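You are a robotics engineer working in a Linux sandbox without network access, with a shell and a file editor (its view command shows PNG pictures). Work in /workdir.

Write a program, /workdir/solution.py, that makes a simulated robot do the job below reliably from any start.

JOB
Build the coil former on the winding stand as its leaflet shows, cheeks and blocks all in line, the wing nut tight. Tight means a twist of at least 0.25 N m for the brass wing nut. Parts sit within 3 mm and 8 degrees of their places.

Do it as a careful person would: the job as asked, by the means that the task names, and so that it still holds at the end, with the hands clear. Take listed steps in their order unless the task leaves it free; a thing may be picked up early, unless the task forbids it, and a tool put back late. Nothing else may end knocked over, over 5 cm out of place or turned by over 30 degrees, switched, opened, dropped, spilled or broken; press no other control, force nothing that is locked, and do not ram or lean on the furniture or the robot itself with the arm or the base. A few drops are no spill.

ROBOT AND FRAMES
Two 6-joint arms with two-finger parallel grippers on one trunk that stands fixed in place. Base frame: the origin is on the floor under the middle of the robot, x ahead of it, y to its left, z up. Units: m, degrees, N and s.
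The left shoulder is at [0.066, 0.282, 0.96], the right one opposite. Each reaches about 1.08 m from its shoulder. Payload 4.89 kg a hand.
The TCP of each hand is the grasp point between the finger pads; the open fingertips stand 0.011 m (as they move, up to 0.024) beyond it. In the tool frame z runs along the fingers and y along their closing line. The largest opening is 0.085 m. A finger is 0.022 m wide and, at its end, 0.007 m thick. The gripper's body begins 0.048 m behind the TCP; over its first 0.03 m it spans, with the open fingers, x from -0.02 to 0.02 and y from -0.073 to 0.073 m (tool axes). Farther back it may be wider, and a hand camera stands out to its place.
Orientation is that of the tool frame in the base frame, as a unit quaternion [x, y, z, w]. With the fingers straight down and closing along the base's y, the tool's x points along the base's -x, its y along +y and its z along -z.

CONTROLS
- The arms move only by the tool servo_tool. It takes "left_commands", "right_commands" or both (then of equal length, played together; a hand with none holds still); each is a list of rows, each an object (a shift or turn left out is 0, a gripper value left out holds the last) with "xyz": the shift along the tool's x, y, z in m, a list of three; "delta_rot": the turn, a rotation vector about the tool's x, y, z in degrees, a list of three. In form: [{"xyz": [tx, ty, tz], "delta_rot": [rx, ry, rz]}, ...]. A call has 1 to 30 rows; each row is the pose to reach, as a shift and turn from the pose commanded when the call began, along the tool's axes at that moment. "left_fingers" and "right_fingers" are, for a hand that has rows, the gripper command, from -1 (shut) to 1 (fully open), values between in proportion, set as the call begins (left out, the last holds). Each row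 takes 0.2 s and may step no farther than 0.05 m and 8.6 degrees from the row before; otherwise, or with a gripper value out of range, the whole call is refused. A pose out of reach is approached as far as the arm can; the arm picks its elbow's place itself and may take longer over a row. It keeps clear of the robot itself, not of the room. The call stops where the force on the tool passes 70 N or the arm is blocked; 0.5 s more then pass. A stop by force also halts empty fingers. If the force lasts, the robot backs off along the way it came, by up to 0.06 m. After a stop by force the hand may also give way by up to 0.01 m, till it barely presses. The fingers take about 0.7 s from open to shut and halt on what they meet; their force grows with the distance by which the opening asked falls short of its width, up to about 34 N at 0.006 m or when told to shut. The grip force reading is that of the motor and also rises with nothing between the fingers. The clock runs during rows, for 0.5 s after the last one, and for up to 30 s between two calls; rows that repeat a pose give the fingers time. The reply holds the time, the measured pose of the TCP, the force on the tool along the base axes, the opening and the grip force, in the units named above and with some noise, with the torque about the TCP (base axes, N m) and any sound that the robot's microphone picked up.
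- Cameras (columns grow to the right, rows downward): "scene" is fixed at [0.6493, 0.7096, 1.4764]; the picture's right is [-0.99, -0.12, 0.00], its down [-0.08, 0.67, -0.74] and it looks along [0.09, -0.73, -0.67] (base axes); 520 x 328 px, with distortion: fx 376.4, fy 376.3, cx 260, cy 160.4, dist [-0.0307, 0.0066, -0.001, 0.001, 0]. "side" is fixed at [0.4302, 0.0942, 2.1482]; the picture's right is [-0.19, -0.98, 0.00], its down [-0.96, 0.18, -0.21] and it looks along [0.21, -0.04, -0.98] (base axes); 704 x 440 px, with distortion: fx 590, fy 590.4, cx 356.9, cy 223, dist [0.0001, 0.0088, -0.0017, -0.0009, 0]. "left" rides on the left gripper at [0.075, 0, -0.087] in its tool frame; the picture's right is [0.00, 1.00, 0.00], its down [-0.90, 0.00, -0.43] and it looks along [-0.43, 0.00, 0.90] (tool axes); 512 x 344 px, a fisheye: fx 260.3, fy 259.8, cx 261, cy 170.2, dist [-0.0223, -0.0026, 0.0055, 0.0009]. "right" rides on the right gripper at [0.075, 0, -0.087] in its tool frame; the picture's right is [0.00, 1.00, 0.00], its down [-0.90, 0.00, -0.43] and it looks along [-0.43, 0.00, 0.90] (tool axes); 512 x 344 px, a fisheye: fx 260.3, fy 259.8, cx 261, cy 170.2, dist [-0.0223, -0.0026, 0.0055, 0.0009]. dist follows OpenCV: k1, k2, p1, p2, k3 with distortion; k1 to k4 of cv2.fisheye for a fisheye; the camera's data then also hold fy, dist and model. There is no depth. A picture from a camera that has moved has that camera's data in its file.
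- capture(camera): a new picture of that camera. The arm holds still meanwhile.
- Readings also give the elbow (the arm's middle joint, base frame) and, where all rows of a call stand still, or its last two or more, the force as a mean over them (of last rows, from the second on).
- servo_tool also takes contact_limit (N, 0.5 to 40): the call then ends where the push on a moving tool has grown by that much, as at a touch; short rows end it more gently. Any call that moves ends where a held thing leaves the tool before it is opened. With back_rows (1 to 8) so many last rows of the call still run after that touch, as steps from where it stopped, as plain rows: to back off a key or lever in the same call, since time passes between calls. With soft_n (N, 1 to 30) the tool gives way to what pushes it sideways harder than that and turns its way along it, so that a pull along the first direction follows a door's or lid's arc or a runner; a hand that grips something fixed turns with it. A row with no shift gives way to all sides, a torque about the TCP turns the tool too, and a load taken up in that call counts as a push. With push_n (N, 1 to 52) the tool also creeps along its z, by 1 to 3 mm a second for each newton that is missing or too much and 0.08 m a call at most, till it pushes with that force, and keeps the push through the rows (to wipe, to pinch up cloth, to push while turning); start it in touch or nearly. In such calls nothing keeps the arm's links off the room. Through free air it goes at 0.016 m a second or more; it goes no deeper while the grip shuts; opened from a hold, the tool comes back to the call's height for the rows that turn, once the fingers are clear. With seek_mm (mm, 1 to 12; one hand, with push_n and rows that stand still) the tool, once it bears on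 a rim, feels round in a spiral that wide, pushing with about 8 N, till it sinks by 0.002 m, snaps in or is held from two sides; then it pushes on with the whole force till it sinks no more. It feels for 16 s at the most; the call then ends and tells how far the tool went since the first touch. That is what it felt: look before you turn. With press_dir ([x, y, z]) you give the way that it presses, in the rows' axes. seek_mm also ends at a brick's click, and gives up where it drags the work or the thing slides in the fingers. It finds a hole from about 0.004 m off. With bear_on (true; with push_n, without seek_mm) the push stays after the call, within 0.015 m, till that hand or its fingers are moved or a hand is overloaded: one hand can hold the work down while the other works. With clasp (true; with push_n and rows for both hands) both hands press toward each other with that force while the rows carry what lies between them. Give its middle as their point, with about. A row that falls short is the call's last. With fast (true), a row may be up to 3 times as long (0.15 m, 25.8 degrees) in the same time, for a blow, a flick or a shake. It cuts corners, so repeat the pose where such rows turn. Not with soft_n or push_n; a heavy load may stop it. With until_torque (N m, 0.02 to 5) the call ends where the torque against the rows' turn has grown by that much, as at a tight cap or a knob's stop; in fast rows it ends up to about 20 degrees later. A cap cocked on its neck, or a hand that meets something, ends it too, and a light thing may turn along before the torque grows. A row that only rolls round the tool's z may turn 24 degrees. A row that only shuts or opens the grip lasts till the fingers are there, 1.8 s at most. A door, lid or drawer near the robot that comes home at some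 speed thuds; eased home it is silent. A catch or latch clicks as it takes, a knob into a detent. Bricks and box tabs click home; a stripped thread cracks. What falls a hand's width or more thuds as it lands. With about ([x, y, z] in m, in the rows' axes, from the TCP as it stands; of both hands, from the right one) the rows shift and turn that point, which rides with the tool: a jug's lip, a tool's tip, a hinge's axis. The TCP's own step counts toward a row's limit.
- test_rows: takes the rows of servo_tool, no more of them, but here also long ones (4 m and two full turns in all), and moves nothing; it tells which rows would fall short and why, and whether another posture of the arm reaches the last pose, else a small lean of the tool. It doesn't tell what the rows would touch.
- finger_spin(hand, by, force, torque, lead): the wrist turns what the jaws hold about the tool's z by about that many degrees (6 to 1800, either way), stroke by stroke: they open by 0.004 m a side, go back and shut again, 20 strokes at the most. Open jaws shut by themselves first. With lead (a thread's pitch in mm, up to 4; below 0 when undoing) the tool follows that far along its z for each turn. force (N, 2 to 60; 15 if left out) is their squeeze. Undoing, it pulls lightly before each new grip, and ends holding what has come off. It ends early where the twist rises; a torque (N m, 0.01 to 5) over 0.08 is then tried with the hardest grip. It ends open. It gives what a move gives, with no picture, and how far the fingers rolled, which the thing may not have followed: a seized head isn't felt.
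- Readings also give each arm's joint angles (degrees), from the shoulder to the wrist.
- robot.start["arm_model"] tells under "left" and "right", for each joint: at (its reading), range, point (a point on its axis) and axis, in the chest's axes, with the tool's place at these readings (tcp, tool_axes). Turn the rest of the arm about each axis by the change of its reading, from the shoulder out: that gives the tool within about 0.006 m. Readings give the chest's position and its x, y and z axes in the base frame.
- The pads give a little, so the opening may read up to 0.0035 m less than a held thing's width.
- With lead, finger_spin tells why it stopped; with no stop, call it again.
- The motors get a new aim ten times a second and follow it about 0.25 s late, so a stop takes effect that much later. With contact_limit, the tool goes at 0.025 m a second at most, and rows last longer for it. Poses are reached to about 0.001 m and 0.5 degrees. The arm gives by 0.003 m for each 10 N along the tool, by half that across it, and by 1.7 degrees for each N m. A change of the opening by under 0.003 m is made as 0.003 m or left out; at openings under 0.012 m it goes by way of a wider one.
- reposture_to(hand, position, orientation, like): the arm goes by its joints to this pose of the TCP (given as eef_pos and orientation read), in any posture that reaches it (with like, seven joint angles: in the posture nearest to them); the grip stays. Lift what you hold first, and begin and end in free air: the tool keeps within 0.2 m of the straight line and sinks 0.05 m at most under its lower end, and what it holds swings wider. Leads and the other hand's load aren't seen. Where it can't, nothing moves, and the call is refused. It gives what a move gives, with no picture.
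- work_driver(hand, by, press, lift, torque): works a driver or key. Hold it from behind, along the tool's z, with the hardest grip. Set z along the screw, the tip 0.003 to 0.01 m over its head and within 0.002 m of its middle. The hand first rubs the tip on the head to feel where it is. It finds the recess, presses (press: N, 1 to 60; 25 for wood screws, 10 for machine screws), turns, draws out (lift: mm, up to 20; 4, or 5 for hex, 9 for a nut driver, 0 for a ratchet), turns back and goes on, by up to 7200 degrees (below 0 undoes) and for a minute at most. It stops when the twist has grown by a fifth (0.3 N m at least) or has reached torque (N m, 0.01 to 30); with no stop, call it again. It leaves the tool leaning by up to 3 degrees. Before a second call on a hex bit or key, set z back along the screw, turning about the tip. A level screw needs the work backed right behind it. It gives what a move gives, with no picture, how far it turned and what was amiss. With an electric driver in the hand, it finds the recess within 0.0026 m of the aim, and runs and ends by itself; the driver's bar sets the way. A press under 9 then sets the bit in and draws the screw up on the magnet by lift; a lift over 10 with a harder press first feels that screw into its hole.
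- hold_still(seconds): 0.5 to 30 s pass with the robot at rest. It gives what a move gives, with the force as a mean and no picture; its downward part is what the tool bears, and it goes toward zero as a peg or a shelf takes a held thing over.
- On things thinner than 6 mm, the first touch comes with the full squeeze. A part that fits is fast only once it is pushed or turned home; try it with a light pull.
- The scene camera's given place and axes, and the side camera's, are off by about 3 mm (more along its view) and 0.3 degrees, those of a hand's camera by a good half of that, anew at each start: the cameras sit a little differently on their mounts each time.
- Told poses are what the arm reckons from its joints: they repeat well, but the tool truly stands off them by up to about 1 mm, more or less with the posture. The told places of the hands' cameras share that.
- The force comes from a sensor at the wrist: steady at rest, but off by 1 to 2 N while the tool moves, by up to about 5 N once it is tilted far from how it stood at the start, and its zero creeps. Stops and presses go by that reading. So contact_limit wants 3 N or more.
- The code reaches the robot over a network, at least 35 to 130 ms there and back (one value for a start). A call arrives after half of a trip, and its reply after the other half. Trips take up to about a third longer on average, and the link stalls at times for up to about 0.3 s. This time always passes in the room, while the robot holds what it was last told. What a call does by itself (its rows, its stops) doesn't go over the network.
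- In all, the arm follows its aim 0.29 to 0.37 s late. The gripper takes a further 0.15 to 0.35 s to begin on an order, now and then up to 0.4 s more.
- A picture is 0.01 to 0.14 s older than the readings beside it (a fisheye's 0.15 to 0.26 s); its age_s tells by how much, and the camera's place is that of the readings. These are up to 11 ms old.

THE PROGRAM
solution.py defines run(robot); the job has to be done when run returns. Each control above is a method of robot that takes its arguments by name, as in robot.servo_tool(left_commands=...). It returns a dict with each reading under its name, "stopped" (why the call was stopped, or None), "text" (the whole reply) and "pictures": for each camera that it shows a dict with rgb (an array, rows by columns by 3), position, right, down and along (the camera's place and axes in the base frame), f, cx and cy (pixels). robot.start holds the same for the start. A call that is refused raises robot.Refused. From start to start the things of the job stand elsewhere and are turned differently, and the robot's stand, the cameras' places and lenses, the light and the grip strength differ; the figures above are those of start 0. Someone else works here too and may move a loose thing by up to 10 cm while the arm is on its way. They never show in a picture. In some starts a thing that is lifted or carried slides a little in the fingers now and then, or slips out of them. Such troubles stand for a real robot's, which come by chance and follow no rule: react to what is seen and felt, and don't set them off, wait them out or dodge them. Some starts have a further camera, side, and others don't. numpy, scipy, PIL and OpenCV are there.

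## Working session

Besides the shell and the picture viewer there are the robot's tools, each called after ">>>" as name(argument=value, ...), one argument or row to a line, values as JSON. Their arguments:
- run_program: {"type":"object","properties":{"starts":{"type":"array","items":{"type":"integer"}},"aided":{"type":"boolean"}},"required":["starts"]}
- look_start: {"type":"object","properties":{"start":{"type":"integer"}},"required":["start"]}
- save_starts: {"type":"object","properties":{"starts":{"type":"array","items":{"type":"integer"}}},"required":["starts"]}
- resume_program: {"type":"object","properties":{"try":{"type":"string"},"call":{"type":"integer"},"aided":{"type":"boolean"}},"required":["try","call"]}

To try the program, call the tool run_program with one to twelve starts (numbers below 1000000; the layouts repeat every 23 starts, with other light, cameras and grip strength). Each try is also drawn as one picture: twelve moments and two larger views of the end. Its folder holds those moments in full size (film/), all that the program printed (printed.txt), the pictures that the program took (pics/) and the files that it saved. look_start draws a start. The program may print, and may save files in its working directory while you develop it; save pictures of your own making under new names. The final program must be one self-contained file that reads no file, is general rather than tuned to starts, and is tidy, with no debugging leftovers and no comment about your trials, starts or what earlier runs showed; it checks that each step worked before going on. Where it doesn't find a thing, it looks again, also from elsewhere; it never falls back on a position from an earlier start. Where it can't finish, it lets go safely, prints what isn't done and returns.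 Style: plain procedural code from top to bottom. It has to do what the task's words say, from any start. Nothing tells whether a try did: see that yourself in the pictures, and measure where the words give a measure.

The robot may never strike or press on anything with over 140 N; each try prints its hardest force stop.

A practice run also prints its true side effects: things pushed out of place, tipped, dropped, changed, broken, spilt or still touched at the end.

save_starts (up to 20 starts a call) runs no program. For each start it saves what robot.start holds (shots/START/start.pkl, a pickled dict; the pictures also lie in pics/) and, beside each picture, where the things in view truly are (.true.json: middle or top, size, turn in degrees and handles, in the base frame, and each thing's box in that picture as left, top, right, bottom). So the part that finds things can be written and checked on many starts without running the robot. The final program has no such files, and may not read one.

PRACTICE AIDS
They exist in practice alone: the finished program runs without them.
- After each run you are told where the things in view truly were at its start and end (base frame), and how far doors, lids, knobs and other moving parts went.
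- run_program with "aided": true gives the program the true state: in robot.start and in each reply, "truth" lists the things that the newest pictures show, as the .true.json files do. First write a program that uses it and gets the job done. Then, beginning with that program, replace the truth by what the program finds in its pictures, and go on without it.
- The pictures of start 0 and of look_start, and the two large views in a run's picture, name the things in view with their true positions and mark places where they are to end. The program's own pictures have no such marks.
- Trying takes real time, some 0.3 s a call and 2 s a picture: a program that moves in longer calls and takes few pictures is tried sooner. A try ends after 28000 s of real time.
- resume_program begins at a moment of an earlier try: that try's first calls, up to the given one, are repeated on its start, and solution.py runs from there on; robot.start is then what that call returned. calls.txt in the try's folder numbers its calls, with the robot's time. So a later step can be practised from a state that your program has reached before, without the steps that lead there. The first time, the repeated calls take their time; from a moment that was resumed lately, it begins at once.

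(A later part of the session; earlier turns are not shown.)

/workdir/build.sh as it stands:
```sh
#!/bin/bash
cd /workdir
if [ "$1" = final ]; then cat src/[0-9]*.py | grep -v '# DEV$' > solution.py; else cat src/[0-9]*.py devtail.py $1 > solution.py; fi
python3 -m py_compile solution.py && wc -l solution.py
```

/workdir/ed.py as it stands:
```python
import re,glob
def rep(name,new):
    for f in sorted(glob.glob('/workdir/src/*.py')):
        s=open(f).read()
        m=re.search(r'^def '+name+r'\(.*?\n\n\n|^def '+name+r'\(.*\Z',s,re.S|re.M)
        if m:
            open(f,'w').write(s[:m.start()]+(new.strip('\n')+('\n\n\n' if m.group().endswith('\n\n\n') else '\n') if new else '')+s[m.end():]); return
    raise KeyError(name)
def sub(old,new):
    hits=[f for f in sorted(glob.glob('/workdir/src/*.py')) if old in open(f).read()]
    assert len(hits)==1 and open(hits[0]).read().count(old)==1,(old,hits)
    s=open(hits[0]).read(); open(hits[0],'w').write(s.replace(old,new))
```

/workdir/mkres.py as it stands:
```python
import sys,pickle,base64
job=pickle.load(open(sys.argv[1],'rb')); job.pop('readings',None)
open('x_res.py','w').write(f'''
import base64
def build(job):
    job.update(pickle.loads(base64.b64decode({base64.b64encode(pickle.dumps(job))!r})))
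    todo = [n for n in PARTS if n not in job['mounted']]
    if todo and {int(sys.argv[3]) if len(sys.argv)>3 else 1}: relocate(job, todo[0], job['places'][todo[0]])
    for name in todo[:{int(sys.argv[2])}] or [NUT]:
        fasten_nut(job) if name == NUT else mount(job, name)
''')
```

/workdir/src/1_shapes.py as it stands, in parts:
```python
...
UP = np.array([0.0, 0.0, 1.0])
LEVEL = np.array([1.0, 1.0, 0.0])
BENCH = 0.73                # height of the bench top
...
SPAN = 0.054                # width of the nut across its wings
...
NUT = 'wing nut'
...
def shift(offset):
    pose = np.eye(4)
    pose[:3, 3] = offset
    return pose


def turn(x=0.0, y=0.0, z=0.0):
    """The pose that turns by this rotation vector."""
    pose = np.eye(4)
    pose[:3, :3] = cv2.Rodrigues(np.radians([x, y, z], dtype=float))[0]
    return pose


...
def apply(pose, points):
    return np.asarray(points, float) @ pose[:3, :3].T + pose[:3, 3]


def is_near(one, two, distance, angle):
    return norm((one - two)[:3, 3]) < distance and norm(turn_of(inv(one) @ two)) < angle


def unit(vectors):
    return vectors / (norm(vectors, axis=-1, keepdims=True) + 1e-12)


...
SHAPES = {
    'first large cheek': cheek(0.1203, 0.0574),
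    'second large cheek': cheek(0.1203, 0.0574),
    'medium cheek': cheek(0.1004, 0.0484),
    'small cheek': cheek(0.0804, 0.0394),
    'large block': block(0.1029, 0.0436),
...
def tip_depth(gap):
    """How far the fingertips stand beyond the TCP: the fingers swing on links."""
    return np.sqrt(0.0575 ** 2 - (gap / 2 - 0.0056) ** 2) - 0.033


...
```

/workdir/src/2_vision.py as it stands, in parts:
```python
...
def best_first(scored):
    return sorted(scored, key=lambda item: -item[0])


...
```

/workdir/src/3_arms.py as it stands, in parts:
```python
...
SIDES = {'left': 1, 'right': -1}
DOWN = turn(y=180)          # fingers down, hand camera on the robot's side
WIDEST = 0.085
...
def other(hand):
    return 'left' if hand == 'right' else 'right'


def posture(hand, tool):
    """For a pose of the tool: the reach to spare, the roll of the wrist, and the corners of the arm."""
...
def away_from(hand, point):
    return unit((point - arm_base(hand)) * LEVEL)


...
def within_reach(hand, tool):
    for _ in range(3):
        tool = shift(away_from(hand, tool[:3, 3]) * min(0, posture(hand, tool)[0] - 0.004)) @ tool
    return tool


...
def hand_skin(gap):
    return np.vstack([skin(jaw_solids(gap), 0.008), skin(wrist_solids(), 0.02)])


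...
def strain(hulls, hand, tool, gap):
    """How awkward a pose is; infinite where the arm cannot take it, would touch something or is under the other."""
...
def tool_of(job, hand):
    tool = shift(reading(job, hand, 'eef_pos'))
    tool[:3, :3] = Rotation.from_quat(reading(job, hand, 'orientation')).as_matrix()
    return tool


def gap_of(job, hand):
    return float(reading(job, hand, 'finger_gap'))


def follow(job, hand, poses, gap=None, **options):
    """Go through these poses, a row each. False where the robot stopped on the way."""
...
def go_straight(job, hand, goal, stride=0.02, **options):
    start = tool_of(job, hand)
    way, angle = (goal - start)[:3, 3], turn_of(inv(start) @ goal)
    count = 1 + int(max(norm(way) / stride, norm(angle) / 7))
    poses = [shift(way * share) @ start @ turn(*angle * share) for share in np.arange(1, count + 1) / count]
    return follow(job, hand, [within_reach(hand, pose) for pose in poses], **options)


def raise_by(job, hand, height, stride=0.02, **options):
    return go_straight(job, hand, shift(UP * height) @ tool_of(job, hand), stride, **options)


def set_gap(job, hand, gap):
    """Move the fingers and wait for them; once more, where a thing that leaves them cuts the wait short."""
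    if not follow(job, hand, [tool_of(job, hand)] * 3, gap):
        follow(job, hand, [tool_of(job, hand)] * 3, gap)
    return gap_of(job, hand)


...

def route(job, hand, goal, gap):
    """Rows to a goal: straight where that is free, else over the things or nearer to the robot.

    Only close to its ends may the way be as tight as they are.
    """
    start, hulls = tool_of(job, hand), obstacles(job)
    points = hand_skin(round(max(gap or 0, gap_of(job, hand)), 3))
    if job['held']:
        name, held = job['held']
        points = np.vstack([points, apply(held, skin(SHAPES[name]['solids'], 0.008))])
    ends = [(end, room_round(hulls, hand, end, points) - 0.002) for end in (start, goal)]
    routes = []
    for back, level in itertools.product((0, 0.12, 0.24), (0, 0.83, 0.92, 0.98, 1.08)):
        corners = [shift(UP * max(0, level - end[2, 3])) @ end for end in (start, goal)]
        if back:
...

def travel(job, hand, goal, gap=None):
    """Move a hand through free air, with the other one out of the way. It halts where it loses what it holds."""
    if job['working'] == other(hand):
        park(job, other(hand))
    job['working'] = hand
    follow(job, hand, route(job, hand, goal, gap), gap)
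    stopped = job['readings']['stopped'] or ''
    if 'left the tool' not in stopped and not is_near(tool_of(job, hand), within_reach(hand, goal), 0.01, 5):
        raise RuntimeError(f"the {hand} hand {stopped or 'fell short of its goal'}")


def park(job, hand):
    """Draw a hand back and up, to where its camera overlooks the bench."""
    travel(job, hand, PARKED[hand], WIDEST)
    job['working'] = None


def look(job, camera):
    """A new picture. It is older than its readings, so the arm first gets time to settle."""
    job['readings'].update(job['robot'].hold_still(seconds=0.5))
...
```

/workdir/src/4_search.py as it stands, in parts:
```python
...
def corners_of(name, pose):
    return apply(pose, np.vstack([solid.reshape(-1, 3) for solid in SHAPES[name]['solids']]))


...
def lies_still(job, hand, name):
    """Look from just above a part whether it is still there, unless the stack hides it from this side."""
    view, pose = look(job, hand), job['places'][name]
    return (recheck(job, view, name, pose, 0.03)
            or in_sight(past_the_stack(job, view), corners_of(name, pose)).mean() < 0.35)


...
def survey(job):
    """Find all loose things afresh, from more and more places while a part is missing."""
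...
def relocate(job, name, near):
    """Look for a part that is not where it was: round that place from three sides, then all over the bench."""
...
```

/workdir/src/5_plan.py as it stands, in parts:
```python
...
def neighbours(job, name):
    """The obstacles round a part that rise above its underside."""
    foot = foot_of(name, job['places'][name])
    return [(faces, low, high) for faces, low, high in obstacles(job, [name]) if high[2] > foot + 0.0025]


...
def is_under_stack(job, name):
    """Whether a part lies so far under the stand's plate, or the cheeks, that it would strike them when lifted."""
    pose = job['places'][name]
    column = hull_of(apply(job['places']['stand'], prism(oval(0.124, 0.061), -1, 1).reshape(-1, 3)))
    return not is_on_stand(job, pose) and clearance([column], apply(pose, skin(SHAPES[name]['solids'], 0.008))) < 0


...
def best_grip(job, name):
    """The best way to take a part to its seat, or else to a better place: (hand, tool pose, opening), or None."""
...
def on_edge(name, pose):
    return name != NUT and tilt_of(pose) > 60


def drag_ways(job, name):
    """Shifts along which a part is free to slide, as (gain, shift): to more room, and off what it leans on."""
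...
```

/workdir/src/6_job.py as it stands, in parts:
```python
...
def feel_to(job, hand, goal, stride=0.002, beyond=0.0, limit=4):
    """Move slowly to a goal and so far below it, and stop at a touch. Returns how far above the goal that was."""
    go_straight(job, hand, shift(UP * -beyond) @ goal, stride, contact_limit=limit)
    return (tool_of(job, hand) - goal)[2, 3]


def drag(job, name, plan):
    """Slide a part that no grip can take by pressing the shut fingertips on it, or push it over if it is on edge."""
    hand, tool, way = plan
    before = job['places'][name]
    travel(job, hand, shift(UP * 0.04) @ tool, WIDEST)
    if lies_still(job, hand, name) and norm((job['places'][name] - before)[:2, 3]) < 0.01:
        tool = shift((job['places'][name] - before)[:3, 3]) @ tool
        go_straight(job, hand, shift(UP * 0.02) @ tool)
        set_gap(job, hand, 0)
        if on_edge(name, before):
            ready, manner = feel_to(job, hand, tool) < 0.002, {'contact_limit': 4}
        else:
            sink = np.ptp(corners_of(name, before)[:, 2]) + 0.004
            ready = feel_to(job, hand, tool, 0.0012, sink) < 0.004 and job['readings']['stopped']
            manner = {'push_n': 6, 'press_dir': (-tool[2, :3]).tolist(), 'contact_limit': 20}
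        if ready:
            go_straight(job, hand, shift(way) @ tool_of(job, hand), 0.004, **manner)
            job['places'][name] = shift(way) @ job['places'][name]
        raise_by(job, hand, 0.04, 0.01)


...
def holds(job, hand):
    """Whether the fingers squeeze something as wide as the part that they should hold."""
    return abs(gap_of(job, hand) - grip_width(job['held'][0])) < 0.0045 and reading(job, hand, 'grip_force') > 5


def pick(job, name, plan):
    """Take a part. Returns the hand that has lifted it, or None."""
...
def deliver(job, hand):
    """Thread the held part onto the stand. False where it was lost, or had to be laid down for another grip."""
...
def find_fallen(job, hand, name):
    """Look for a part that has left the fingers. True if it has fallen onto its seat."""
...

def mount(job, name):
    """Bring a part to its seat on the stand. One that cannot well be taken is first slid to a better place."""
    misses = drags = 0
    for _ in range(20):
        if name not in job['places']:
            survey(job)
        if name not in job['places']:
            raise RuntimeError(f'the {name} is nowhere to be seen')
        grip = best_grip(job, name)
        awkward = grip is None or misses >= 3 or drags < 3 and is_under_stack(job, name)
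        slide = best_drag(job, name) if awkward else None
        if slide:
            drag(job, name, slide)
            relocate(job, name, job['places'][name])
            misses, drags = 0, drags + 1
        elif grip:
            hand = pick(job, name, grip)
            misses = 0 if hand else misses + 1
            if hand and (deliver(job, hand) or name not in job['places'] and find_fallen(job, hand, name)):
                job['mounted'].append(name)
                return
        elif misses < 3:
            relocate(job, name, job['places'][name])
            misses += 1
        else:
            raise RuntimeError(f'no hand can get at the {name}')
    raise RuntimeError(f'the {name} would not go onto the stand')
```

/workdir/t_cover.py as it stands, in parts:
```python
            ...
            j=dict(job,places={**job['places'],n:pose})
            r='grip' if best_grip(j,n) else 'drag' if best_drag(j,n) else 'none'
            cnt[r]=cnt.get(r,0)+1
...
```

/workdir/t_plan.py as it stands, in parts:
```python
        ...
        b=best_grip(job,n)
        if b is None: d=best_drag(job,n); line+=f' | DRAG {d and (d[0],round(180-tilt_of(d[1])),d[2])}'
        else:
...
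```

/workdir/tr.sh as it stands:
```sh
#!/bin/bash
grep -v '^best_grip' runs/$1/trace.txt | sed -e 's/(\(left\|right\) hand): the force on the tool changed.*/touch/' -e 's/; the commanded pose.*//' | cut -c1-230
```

View /workdir/v/a.png

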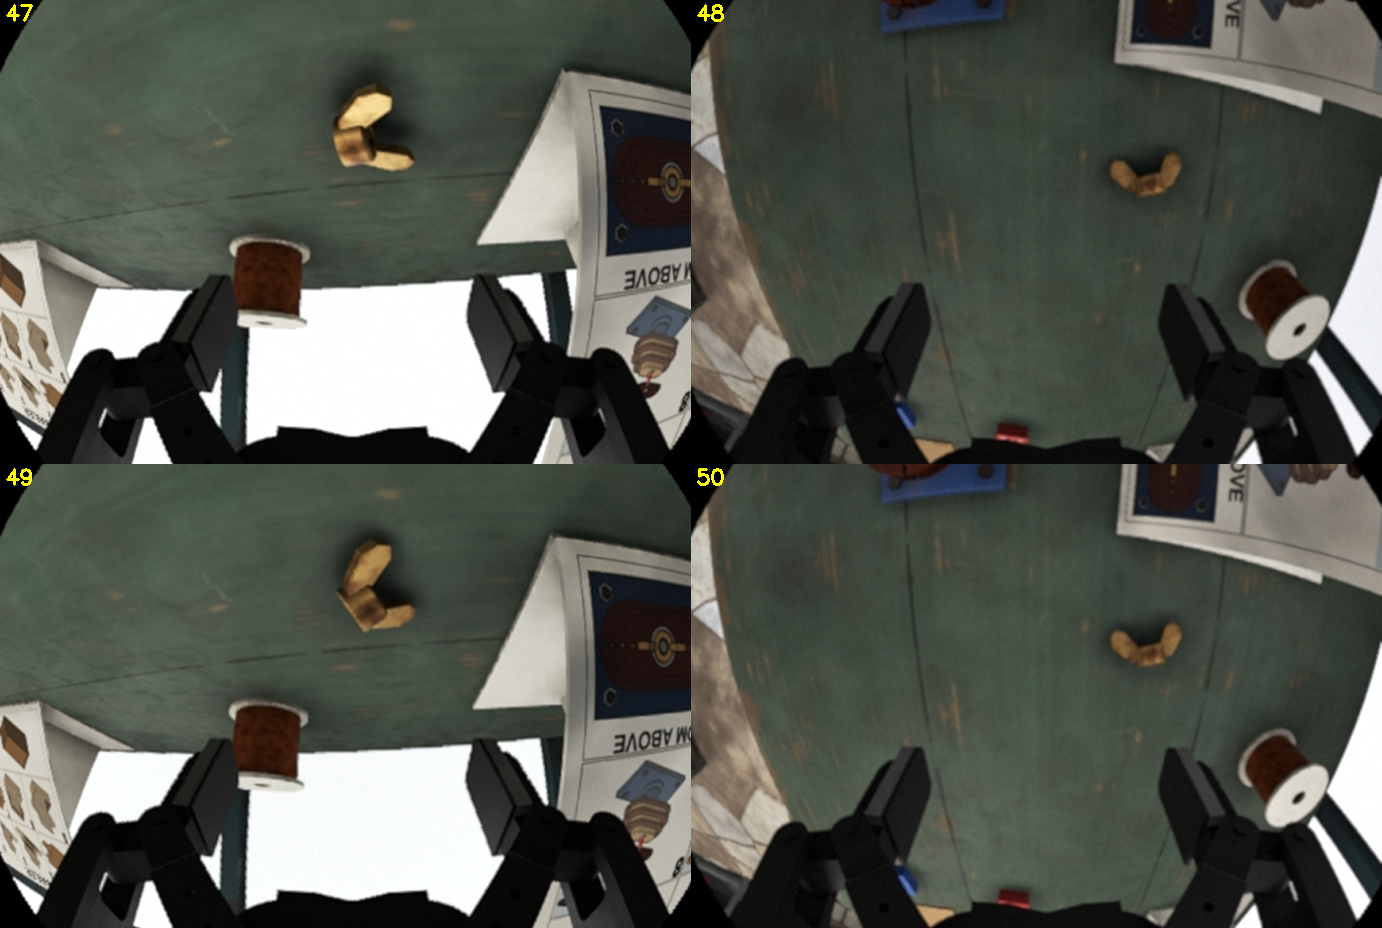

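```bash
cd /workdir && cp -r src src_v6 && python3 - <<'E'
from ed import *
sub("def route(job, hand, goal, gap):","def route(job, hand, goal):")
sub("points = hand_skin(round(max(gap or 0, gap_of(job, hand)), 3))","points = hand_skin(round(gap_of(job, hand), 3))")
rep('travel','''def travel(job, hand, goal, gap=None):
    """Move a hand through free air, with the other one out of the way. It halts where it loses what it holds.

    The fingers take on a narrower opening before they set out, and a wider one only when they are there.
    """
    if job['working'] == other(hand):
        park(job, other(hand))
    job['working'] = hand
    change = 0 if gap is None else gap - gap_of(job, hand)
    if change < -0.003:
        set_gap(job, hand, gap)
    follow(job, hand, route(job, hand, goal))
    stopped = job['readings']['stopped'] or ''
    if 'left the tool' not in stopped and not is_near(tool_of(job, hand), within_reach(hand, goal), 0.01, 5):
        raise_by(job, hand, 0.03)
        raise RuntimeError(f"the {hand} hand {stopped or 'fell short of its goal'}")
    if change > 0.003:
        set_gap(job, hand, gap)
''')
rep('best_drag','''def drag_holds(job, name):
    """Where the fingertips can get a purchase on a part, as (cost, point, opening).

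    Shut, they press on its top. The nut has no flat top, so it is better pinched, from whatever side.
    """
    pose = job['places'][name]
    heights = corners_of(name, pose)[:, 2]
    if name == NUT:
        yield -6, np.r_[apply(pose, UP * 0.012)[:2], max(heights.min(), BENCH) + 0.003], SPAN + 0.016
    for offset in (0,) if name in ('collar', NUT) else (0, 0.3, -0.3):
        yield 4 * bool(offset), np.r_[apply(pose, [offset * SHAPES[name]['size'][0], 0, 0.005])[:2], heights.max()], 0


def best_drag(job, name, tried):
    """How best to move a part to where it can be taken: (hand, tool pose, opening, shift), or None.

    A part on edge is pushed over from beside its top. Plans like those already tried count as worse.
    """
    pose, hulls = job['places'][name], neighbours(job, name)
    ways = [(gain - sum(unit(way) @ unit(plan[3]) > 0.9 for plan in tried), way) for gain, way in drag_ways(job, name)]
    yaws, leans = range(0, 360, 20), (0, 20, -20, 40, -40, -50, -60, -68)
    least, best = np.inf, None
    for (cost, point, gap), hand, yaw, lean in itertools.product(drag_holds(job, name), SIDES, yaws, leans):
        tool = shift(point) @ turn(z=yaw) @ turn(y=-lean) @ DOWN @ shift([-0.011 * np.sign(lean), 0, -tip_depth(0)])
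        cost += abs(lean) / 40 + abs(posture(hand, tool)[1]) / 500 + strain(hulls, hand, tool, gap)
        cost += sum(is_near(tool, plan[1], 0.015, 35) for plan in tried)
        for gain, way in best_first((gain - 20 * way @ away_from(hand, point), way) for gain, way in ways):
            start = shift(-0.6 * way - UP * 0.006) @ tool if on_edge(name, pose) else tool
            if cost - gain < least and all(strain(hulls, hand, shift(way * share) @ start, gap) < 3
                                           for share in (0.1, 0.5, 1)):
                least, best = cost - gain, (hand, start, gap, way)
    return best
''')
rep('drag','''def pinch_along(job, hand, tool, way):
    gap = gap_of(job, hand)
    if feel_to(job, hand, tool) < 0.004:
        set_gap(job, hand, 0)
        raise_by(job, hand, 0.005)
        go_straight(job, hand, shift(way) @ tool_of(job, hand), 0.004, contact_limit=4)
        feel_to(job, hand, tool_of(job, hand), beyond=0.005)
        set_gap(job, hand, gap)


def push_over(job, hand, tool, way):
    if feel_to(job, hand, tool) < 0.002:
        go_straight(job, hand, shift(way) @ tool, 0.004, contact_limit=4)


def press_along(job, hand, tool, way, sink):
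    if feel_to(job, hand, tool, 0.0012, sink) < 0.004 and job['readings']['stopped']:
        go_straight(job, hand, shift(way) @ tool_of(job, hand), 0.004,
                    push_n=6, press_dir=(-tool[2, :3]).tolist(), contact_limit=20)


def drag(job, name, plan):
    """Slide a part that no grip can take to a better place, or push it over if it is on edge; then find it anew."""
    hand, tool, gap, way = plan
    before, hulls = job['places'][name], neighbours(job, name)
    lookouts = [(shift(UP * height) @ tool, opening) for opening in (WIDEST, gap) for height in (0.04, 0.08, 0.12)]
    travel(job, hand, *min(lookouts, key=lambda lookout: strain(hulls, hand, *lookout) > 2))
    if lies_still(job, hand, name) and is_near(job['places'][name], before, 0.01, 360):
        tool = shift((job['places'][name] - before)[:3, 3]) @ tool
        set_gap(job, hand, gap)
        go_straight(job, hand, shift(UP * 0.025) @ tool)
        if gap:
            pinch_along(job, hand, tool, way)
        elif on_edge(name, before):
            push_over(job, hand, tool, way)
        else:
            press_along(job, hand, tool, way, np.ptp(corners_of(name, before)[:, 2]) + 0.004)
        job['places'][name] = shift((tool_of(job, hand) - tool)[:3, 3] * LEVEL) @ job['places'][name]
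        raise_by(job, hand, 0.04, 0.01)
        relocate(job, name, job['places'][name])
''')
E
grep -n "def drag(" -A24 src/6_job.py >/dev/null
```

```text
(no output)
```

```bash
cd /workdir && python3 - <<'E'
from ed import *
sub("""        raise_by(job, hand, 0.04, 0.01)
        relocate(job, name, job['places'][name])
""","""        raise_by(job, hand, 0.04, 0.01)
    relocate(job, name, job['places'][name])
""")
sub("is_near(job['places'][name], before, 0.01, 360)","norm((job['places'][name] - before)[:2, 3]) < 0.01")
rep('mount','''def mount(job, name):
    """Bring a part to its seat on the stand. One that cannot well be taken is first slid to a better place."""
    misses, slides = 0, []
    for _ in range(20):
        if name not in job['places']:
            survey(job)
        if name not in job['places']:
            raise RuntimeError(f'the {name} is nowhere to be seen')
        grip = best_grip(job, name)
        awkward = grip is None or misses >= 3 or len(slides) < 3 and is_under_stack(job, name)
        slide = best_drag(job, name, slides) if awkward else None
        if slide:
            drag(job, name, slide)
            misses, slides = 0, slides + [slide]
        elif grip:
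            hand = pick(job, name, grip)
            misses = 0 if hand else misses + 1
            if hand and (deliver(job, hand) or name not in job['places'] and find_fallen(job, hand, name)):
                job['mounted'].append(name)
                return
        elif misses < 3:
            relocate(job, name, job['places'][name])
            misses += 1
        else:
            raise RuntimeError(f'no hand can get at the {name}')
    raise RuntimeError(f'the {name} would not go onto the stand')
''')
E
tail -c 120 src/6_job.py | cat -A | tail -4; tail -c 120 src/5_plan.py | cat -A | tail -4
sed -i 's/route(job, hand, goal, gap)/route(job, hand, goal)/' x_drop.py; sed -i 's/best_drag(j,n)/best_drag(j,n,[])/' t_cover.py; sed -i 's/best_drag(job,n)/best_drag(job,n,[])/; s/d\[2\])/d[2],d[3])/' t_plan.py
ls runs/025_start4603/*.pkl runs/025_start4604/*.pkl | tr '\n' ' '; python3 mkres.py runs/025_start4603/job_273.pkl 1 1 && ./build.sh x_res.py
```

```text
aise RuntimeError(f'no hand can get at the {name}')$
    raise RuntimeError(f'the {name} would not go onto the stand')$
$
$
                least, best = cost - gain, (hand, start, gap, way)$
    return best$
$
$
runs/025_start4603/job_128.pkl runs/025_start4603/job_144.pkl runs/025_start4603/job_176.pkl runs/025_start4603/job_195.pkl runs/025_start4603/job_211.pkl runs/025_start4603/job_239.pkl runs/025_start4603/job_273.pkl runs/025_start4603/job_70.pkl runs/025_start4603/job_96.pkl runs/025_start4603/log.pkl runs/025_start4604/job_104.pkl runs/025_start4604/job_120.pkl runs/025_start4604/job_136.pkl runs/025_start4604/job_152.pkl runs/025_start4604/job_169.pkl runs/025_start4604/job_186.pkl runs/025_start4604/job_59.pkl runs/025_start4604/job_87.pkl runs/025_start4604/log.pkl 1582 solution.py
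```

>>> resume_program(
  try="025_start4603",
  call=273,
)

```text
start 4603: the program ran to its end; ended at 1015 s after 156 calls; force stops 0; side effects: none; picture: runs/026_start4603/film.png
truly, at the start (base frame, m): large former cheek middle [0.357, 0.101, 0.75], turned 93.0 degrees; large former block middle [0.817, 0.165, 0.736], turned -1.0 degrees; large former cheek middle [0.481, -0.049, 0.75], turned 95.0 degrees; medium former block middle [0.943, 0.137, 0.736], turned 9.0 degrees; medium former cheek middle [0.371, -0.059, 0.75], turned 97.0 degrees; small former block middle [0.611, -0.028, 0.736], turned -102.0 degrees; small former cheek middle [0.467, 0.11, 0.75], turned 99.0 degrees; steel clamp collar middle [0.836, -0.082, 0.735], turned -150.0 degrees; brass wing nut middle [0.82, 0.247, 0.742], turned -81.0 degrees; coil former leaflet middle [0.533, 0.33, 0.863], turned -4.0 degrees; ribbed parts board middle [0.419, 0.026, 0.739], turned 5.0 degrees
truly, at the end (base frame, m): large former cheek middle [0.64, 0.1, 0.782], turned 180.0 degrees; large former block middle [0.64, 0.1, 0.791], turned -180.0 degrees; large former cheek middle [0.64, 0.1, 0.8], turned 0.0 degrees; medium former block middle [0.64, 0.1, 0.809], turned 0.0 degrees; medium former cheek middle [0.64, 0.1, 0.818], turned 0.0 degrees; small former block middle [0.64, 0.1, 0.827], turned 0.0 degrees; small former cheek middle [0.64, 0.1, 0.836], turned 180.0 degrees; steel clamp collar middle [0.64, 0.1, 0.844], turned 5.0 degrees; brass wing nut middle [0.64, 0.1, 0.863], turned 151.0 degrees; coil former leaflet middle [0.533, 0.33, 0.863], turned -4.0 degrees
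truly, parts that move: brown spares mailer left inner wall turns from 90 (shut) to 0 (open) degrees: -0 at the start, -0 to -0 on the way, -0 at the end; brown spares mailer left wall top turns from 90 (shut) to 0 (open) degrees: -0 at the start, -0 to -0 on the way, -0 at the end; brown spares mailer left back ear turns from 90 (shut) to 0 (open) degrees: 0 at the start, 0 to 0 on the way, 0 at the end
  * relocate ['wing nut'] 4
  * relocate ['wing nut'] 20
  * drag ['wing nut'] 20
  * relocate ['wing nut'] 36
  * drag ['wing nut'] 36
  * put_down ['right'] 50
  touch short -0.4 seen 0.78 [-0.4 -0.   0.1] 1.3
  on stand wing nut 0.84 <[ -0.2  -0.4 128. ] yaw 39.2 tilt 0.1>
  twist 0.55 0
  on stand wing nut 0.85 <[ -0.4  -0.2 119.6] yaw 151.4 tilt 0.1>
The coil former is built and its wing nut is tight.
peak twist 0.55 force 7.0 calls 156 looks 13 real 216 cpu 18
```

```bash
cd /workdir && ./tr.sh 026_start4603 | head -62 | cut -c1-170; python3 mkres.py runs/025_start4604/job_186.pkl 1 0 && ./build.sh x_res.py
```

```text
   [call 2] t 631.8 left 3 [0.8328, 0.2474, 0.892] F [0.0, -1.1, 0.0] T [0.13, 0.0, -0.02] gap 0.0851 0.1 j7 2.5 
set_gap(left) @2 -> 0.0851
   [look 0 call 4] left ['f', 'relocate', 'look_at']
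  recheck wing nut seen 0.71 of 0.62 colour 1.00 round 0.41 <[834.6 248.7 745.8] yaw -81.3 tilt 118.0> 24
recheck(wing nut) @4 -> True
relocate(wing nut) @4 -> None
best_drag(wing nut) @4 -> [left, <[826.1 235.8 757.3] yaw 100.0 tilt 130.0>, 0.0700, [-0.  -0.1  0. ]]
   [call 5] t 642.2 left 21 [0.8259, 0.2359, 0.7968] F [1.5, 0.6, 1.1] T [-0.18, 0.1, 0.15] gap 0.0851 0.0 j7 -53.0 
   [look 1 call 7] left ['f', 'drag', 'lies_still']
  recheck wing nut seen 0.83 of 0.55 colour 1.00 round 0.34 <[833.6 250.2 741.5] yaw -80.9 tilt 90.0> 24
recheck(wing nut) @7 -> True
   [call 8] t 645.6 left 3 [0.8259, 0.2359, 0.797] F [1.6, 0.6, 1.1] T [-0.18, 0.13, 0.17] gap 0.0699 0.1 j7 -53.1 
set_gap(left) @8 -> 0.0699
   [call 9] t 646.6 left 1 [0.8248, 0.2371, 0.778] F [1.2, 0.5, 0.4] T [-0.1, 0.1, 0.15] gap 0.0699 0.0 j7 -52.8 
   [call 10] t 650.0 left 13 [0.8256, 0.2371, 0.7529] F [1.3, 0.7, 0.8] T [-0.17, 0.11, 0.14] gap 0.0699 0.1 j7 -52.9 
feel_to(left) @10 -> -0.0001
   [call 11] t 652.2 left 3 [0.8263, 0.2366, 0.7557] F [3.3, -0.6, 6.1] T [-0.16, 0.11, 0.13] gap 0.0194 30.4 j7 -52.8 
set_gap(left) @11 -> 0.0194
   [call 12] t 653.1 left 1 [0.8254, 0.2363, 0.7604] F [1.9, -1.4, 5.7] T [-0.03, 0.17, 0.13] gap 0.0133 30.6 j7 -52.8 
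   [call 13] t 654.3 left 21 [0.8259, 0.2355, 0.7603] F [1.2, -0.5, 3.0] T [-0.16, 0.15, 0.17] gap 0.0133 31.4 j7 -52.8 stopped in row 3 touch
   [call 14] t 655.4 left 3 [0.8259, 0.2357, 0.7603] F [1.4, 0.8, 1.3] T [-0.17, 0.11, 0.14] gap 0.0133 30.9 j7 -52.8 stopped in row 2 touch
feel_to(left) @14 -> 0.0000
   [call 15] t 657.7 left 3 [0.8255, 0.2364, 0.7602] F [1.7, 0.5, 0.7] T [-0.14, 0.15, 0.17] gap 0.0695 0.0 j7 -52.8 
set_gap(left) @15 -> 0.0695
   [call 16] t 659.5 left 5 [0.8254, 0.2363, 0.8004] F [1.6, -0.1, 0.3] T [-0.04, 0.15, 0.12] gap 0.0695 0.0 j7 -52.8 
   [call 17] t 664.9 left 21 [0.8307, 0.2492, 0.8911] F [-0.2, -1.3, 0.5] T [0.17, -0.04, -0.01] gap 0.0695 0.1 j7 2.5 
   [call 18] t 666.7 left 3 [0.8306, 0.2492, 0.8912] F [-0.9, -1.1, 0.5] T [0.13, -0.11, -0.01] gap 0.0851 0.0 j7 2.5 
set_gap(left) @18 -> 0.0851
   [look 2 call 20] left ['f', 'relocate', 'look_at']
  recheck wing nut seen 0.85 of 0.62 colour 0.99 round 0.47 <[830.6 246.9 742.5] yaw -80.2 tilt 91.0> 24
recheck(wing nut) @20 -> True
relocate(wing nut) @20 -> None
drag(wing nut) @20 -> None
best_drag(wing nut) @20 -> [left, <[820.  237.9 759.7] yaw -80.0 tilt 140.0>, 0.0700, [-0.  -0.1  0. ]]
   [call 21] t 676.8 left 22 [0.8201, 0.2374, 0.7994] F [0.7, 0.3, 0.8] T [-0.11, 0.1, 0.04] gap 0.0851 0.0 j7 120.2 
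   [look 3 call 23] left ['f', 'drag', 'lies_still']
  recheck wing nut seen 0.83 of 0.55 colour 0.99 round 0.41 <[830.8 246.6 742.5] yaw -80.9 tilt 91.0> 24
recheck(wing nut) @23 -> True
   [call 24] t 680.2 left 3 [0.8203, 0.2377, 0.7992] F [1.1, 0.4, 1.0] T [-0.14, 0.11, 0.11] gap 0.0703 0.1 j7 120.5 
set_gap(left) @24 -> 0.0703
   [call 25] t 681.2 left 1 [0.8201, 0.238, 0.7845] F [0.7, -0.1, 0.5] T [-0.07, 0.09, 0.05] gap 0.0703 0.1 j7 120.3 
   [call 26] t 684.6 left 13 [0.8205, 0.2372, 0.76] F [0.9, 0.7, 0.8] T [-0.15, 0.1, 0.09] gap 0.0703 0.1 j7 120.4 
feel_to(left) @26 -> 0.0003
   [call 27] t 686.8 left 3 [0.8213, 0.2372, 0.762] F [0.9, 0.5, 5.4] T [-0.03, 0.06, 0.01] gap 0.0133 31.0 j7 120.3 
set_gap(left) @27 -> 0.0133
   [call 28] t 687.7 left 1 [0.8207, 0.2373, 0.7646] F [1.1, -0.4, -0.2] T [-0.05, 0.13, 0.08] gap 0.0133 30.7 j7 120.2 
   [call 29] t 692.7 left 21 [0.8131, 0.1577, 0.7649] F [0.9, 0.2, -0.1] T [-0.1, 0.11, 0.07] gap 0.0133 30.3 j7 126.2 
   [call 30] t 694.3 left 3 [0.813, 0.1575, 0.7621] F [1.2, 0.3, 0.9] T [-0.07, 0.15, 0.1] gap 0.0133 31.2 j7 126.2 stopped in row 3 touch
feel_to(left) @30 -> -0.0028
   [call 31] t 696.5 left 3 [0.813, 0.1575, 0.7621] F [1.3, 0.4, 0.3] T [-0.09, 0.17, 0.12] gap 0.0707 0.0 j7 126.2 
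set_gap(left) @31 -> 0.0707
   [call 32] t 698.2 left 5 [0.8127, 0.1577, 0.8018] F [0.7, 0.3, -0.2] T [-0.04, 0.1, 0.02] gap 0.0707 0.0 j7 126.2 
   [call 33] t 702.1 left 15 [0.8215, 0.1666, 0.8913] F [-0.5, -1.3, -0.5] T [0.16, -0.05, -0.03] gap 0.0707 0.1 j7 8.8 
   [call 34] t 703.9 left 3 [0.8216, 0.1666, 0.8914] F [-0.2, -1.0, -0.7] T [0.1, 0.0, -0.03] gap 0.0851 0.0 j7 8.8 
set_gap(left) @34 -> 0.0851
   [look 4 call 36] left ['f', 'relocate', 'look_at']
  recheck wing nut seen 0.91 of 0.62 colour 1.00 round 0.46 <[818.7 165.6 742.5] yaw -80.9 tilt 90.9> 4
recheck(wing nut) @36 -> True
relocate(wing nut) @36 -> None
drag(wing nut) @36 -> None
   [call 38] t 711.0 right 3 [0.521, -0.33, 1.1693] F [0.3, -1.3, 0.2] T [0.12, 0.08, 0.09] gap 0.0726 0.0 j7 -43.3 
set_gap(right) @38 -> 0.0726
1582 solution.py
```

>>> resume_program(
  try="025_start4604",
  call=186,
)

```text
start 4604: the program ran to its end; ended at 535 s after 32 calls; force stops 0; side effects: none; picture: runs/027_start4604/film.png
truly, at the start (base frame, m): large former cheek middle [0.932, 0.208, 0.75], turned -4.0 degrees; large former block middle [0.685, -0.245, 0.736], turned -117.0 degrees; large former cheek middle [0.769, 0.103, 0.75], turned -2.0 degrees; medium former block middle [0.966, -0.275, 0.736], turned -87.0 degrees; medium former cheek middle [0.773, 0.213, 0.75], turned 0.0 degrees; small former block middle [0.771, -0.06, 0.736], turned 3.0 degrees; small former cheek middle [0.929, 0.098, 0.75], turned 2.0 degrees; steel clamp collar middle [0.918, -0.039, 0.735], turned 17.0 degrees; brass wing nut middle [0.644, -0.44, 0.742], turned 55.0 degrees
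truly, at the end (base frame, m): large former cheek middle [0.85, -0.091, 0.782], turned -90.0 degrees; large former block middle [0.85, -0.091, 0.791], turned -90.0 degrees; large former cheek middle [0.85, -0.09, 0.8], turned 90.0 degrees; medium former block middle [0.85, -0.091, 0.809], turned -90.0 degrees; medium former cheek middle [0.85, -0.091, 0.818], turned 90.0 degrees; small former block middle [0.85, -0.091, 0.827], turned -90.0 degrees; small former cheek middle [0.85, -0.091, 0.836], turned -90.0 degrees; steel clamp collar middle [0.85, -0.09, 0.843], turned -6.0 degrees; brass wing nut middle [0.644, -0.44, 0.742], turned 55.0 degrees
truly, parts that move: brown spares mailer left inner wall turns from 90 (shut) to 0 (open) degrees: -0 at the start, -0 to -0 on the way, -0 at the end
  * relocate ['collar'] 14
  * drag ['collar'] 14
The coil former is built and its wing nut is tight.
peak twist 0.13 force 5.9 calls 32 looks 4 real 55 cpu 9
```

```bash
cd /workdir && python3 - <<'E'
from ed import *
rep('pinch_along','''def pinch_along(job, hand, tool, way):
    """Take a part as it comes, and set it down a little farther on."""
    gap = gap_of(job, hand)
    if feel_to(job, hand, tool) < 0.004:
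        set_gap(job, hand, 0)
        raise_by(job, hand, 0.015, 0.005)
        go_straight(job, hand, shift(way) @ tool_of(job, hand), 0.004, contact_limit=4)
        feel_to(job, hand, tool_of(job, hand), beyond=0.017)
        set_gap(job, hand, gap)
''')
E
./build.sh
```

```text
1575 solution.py
```

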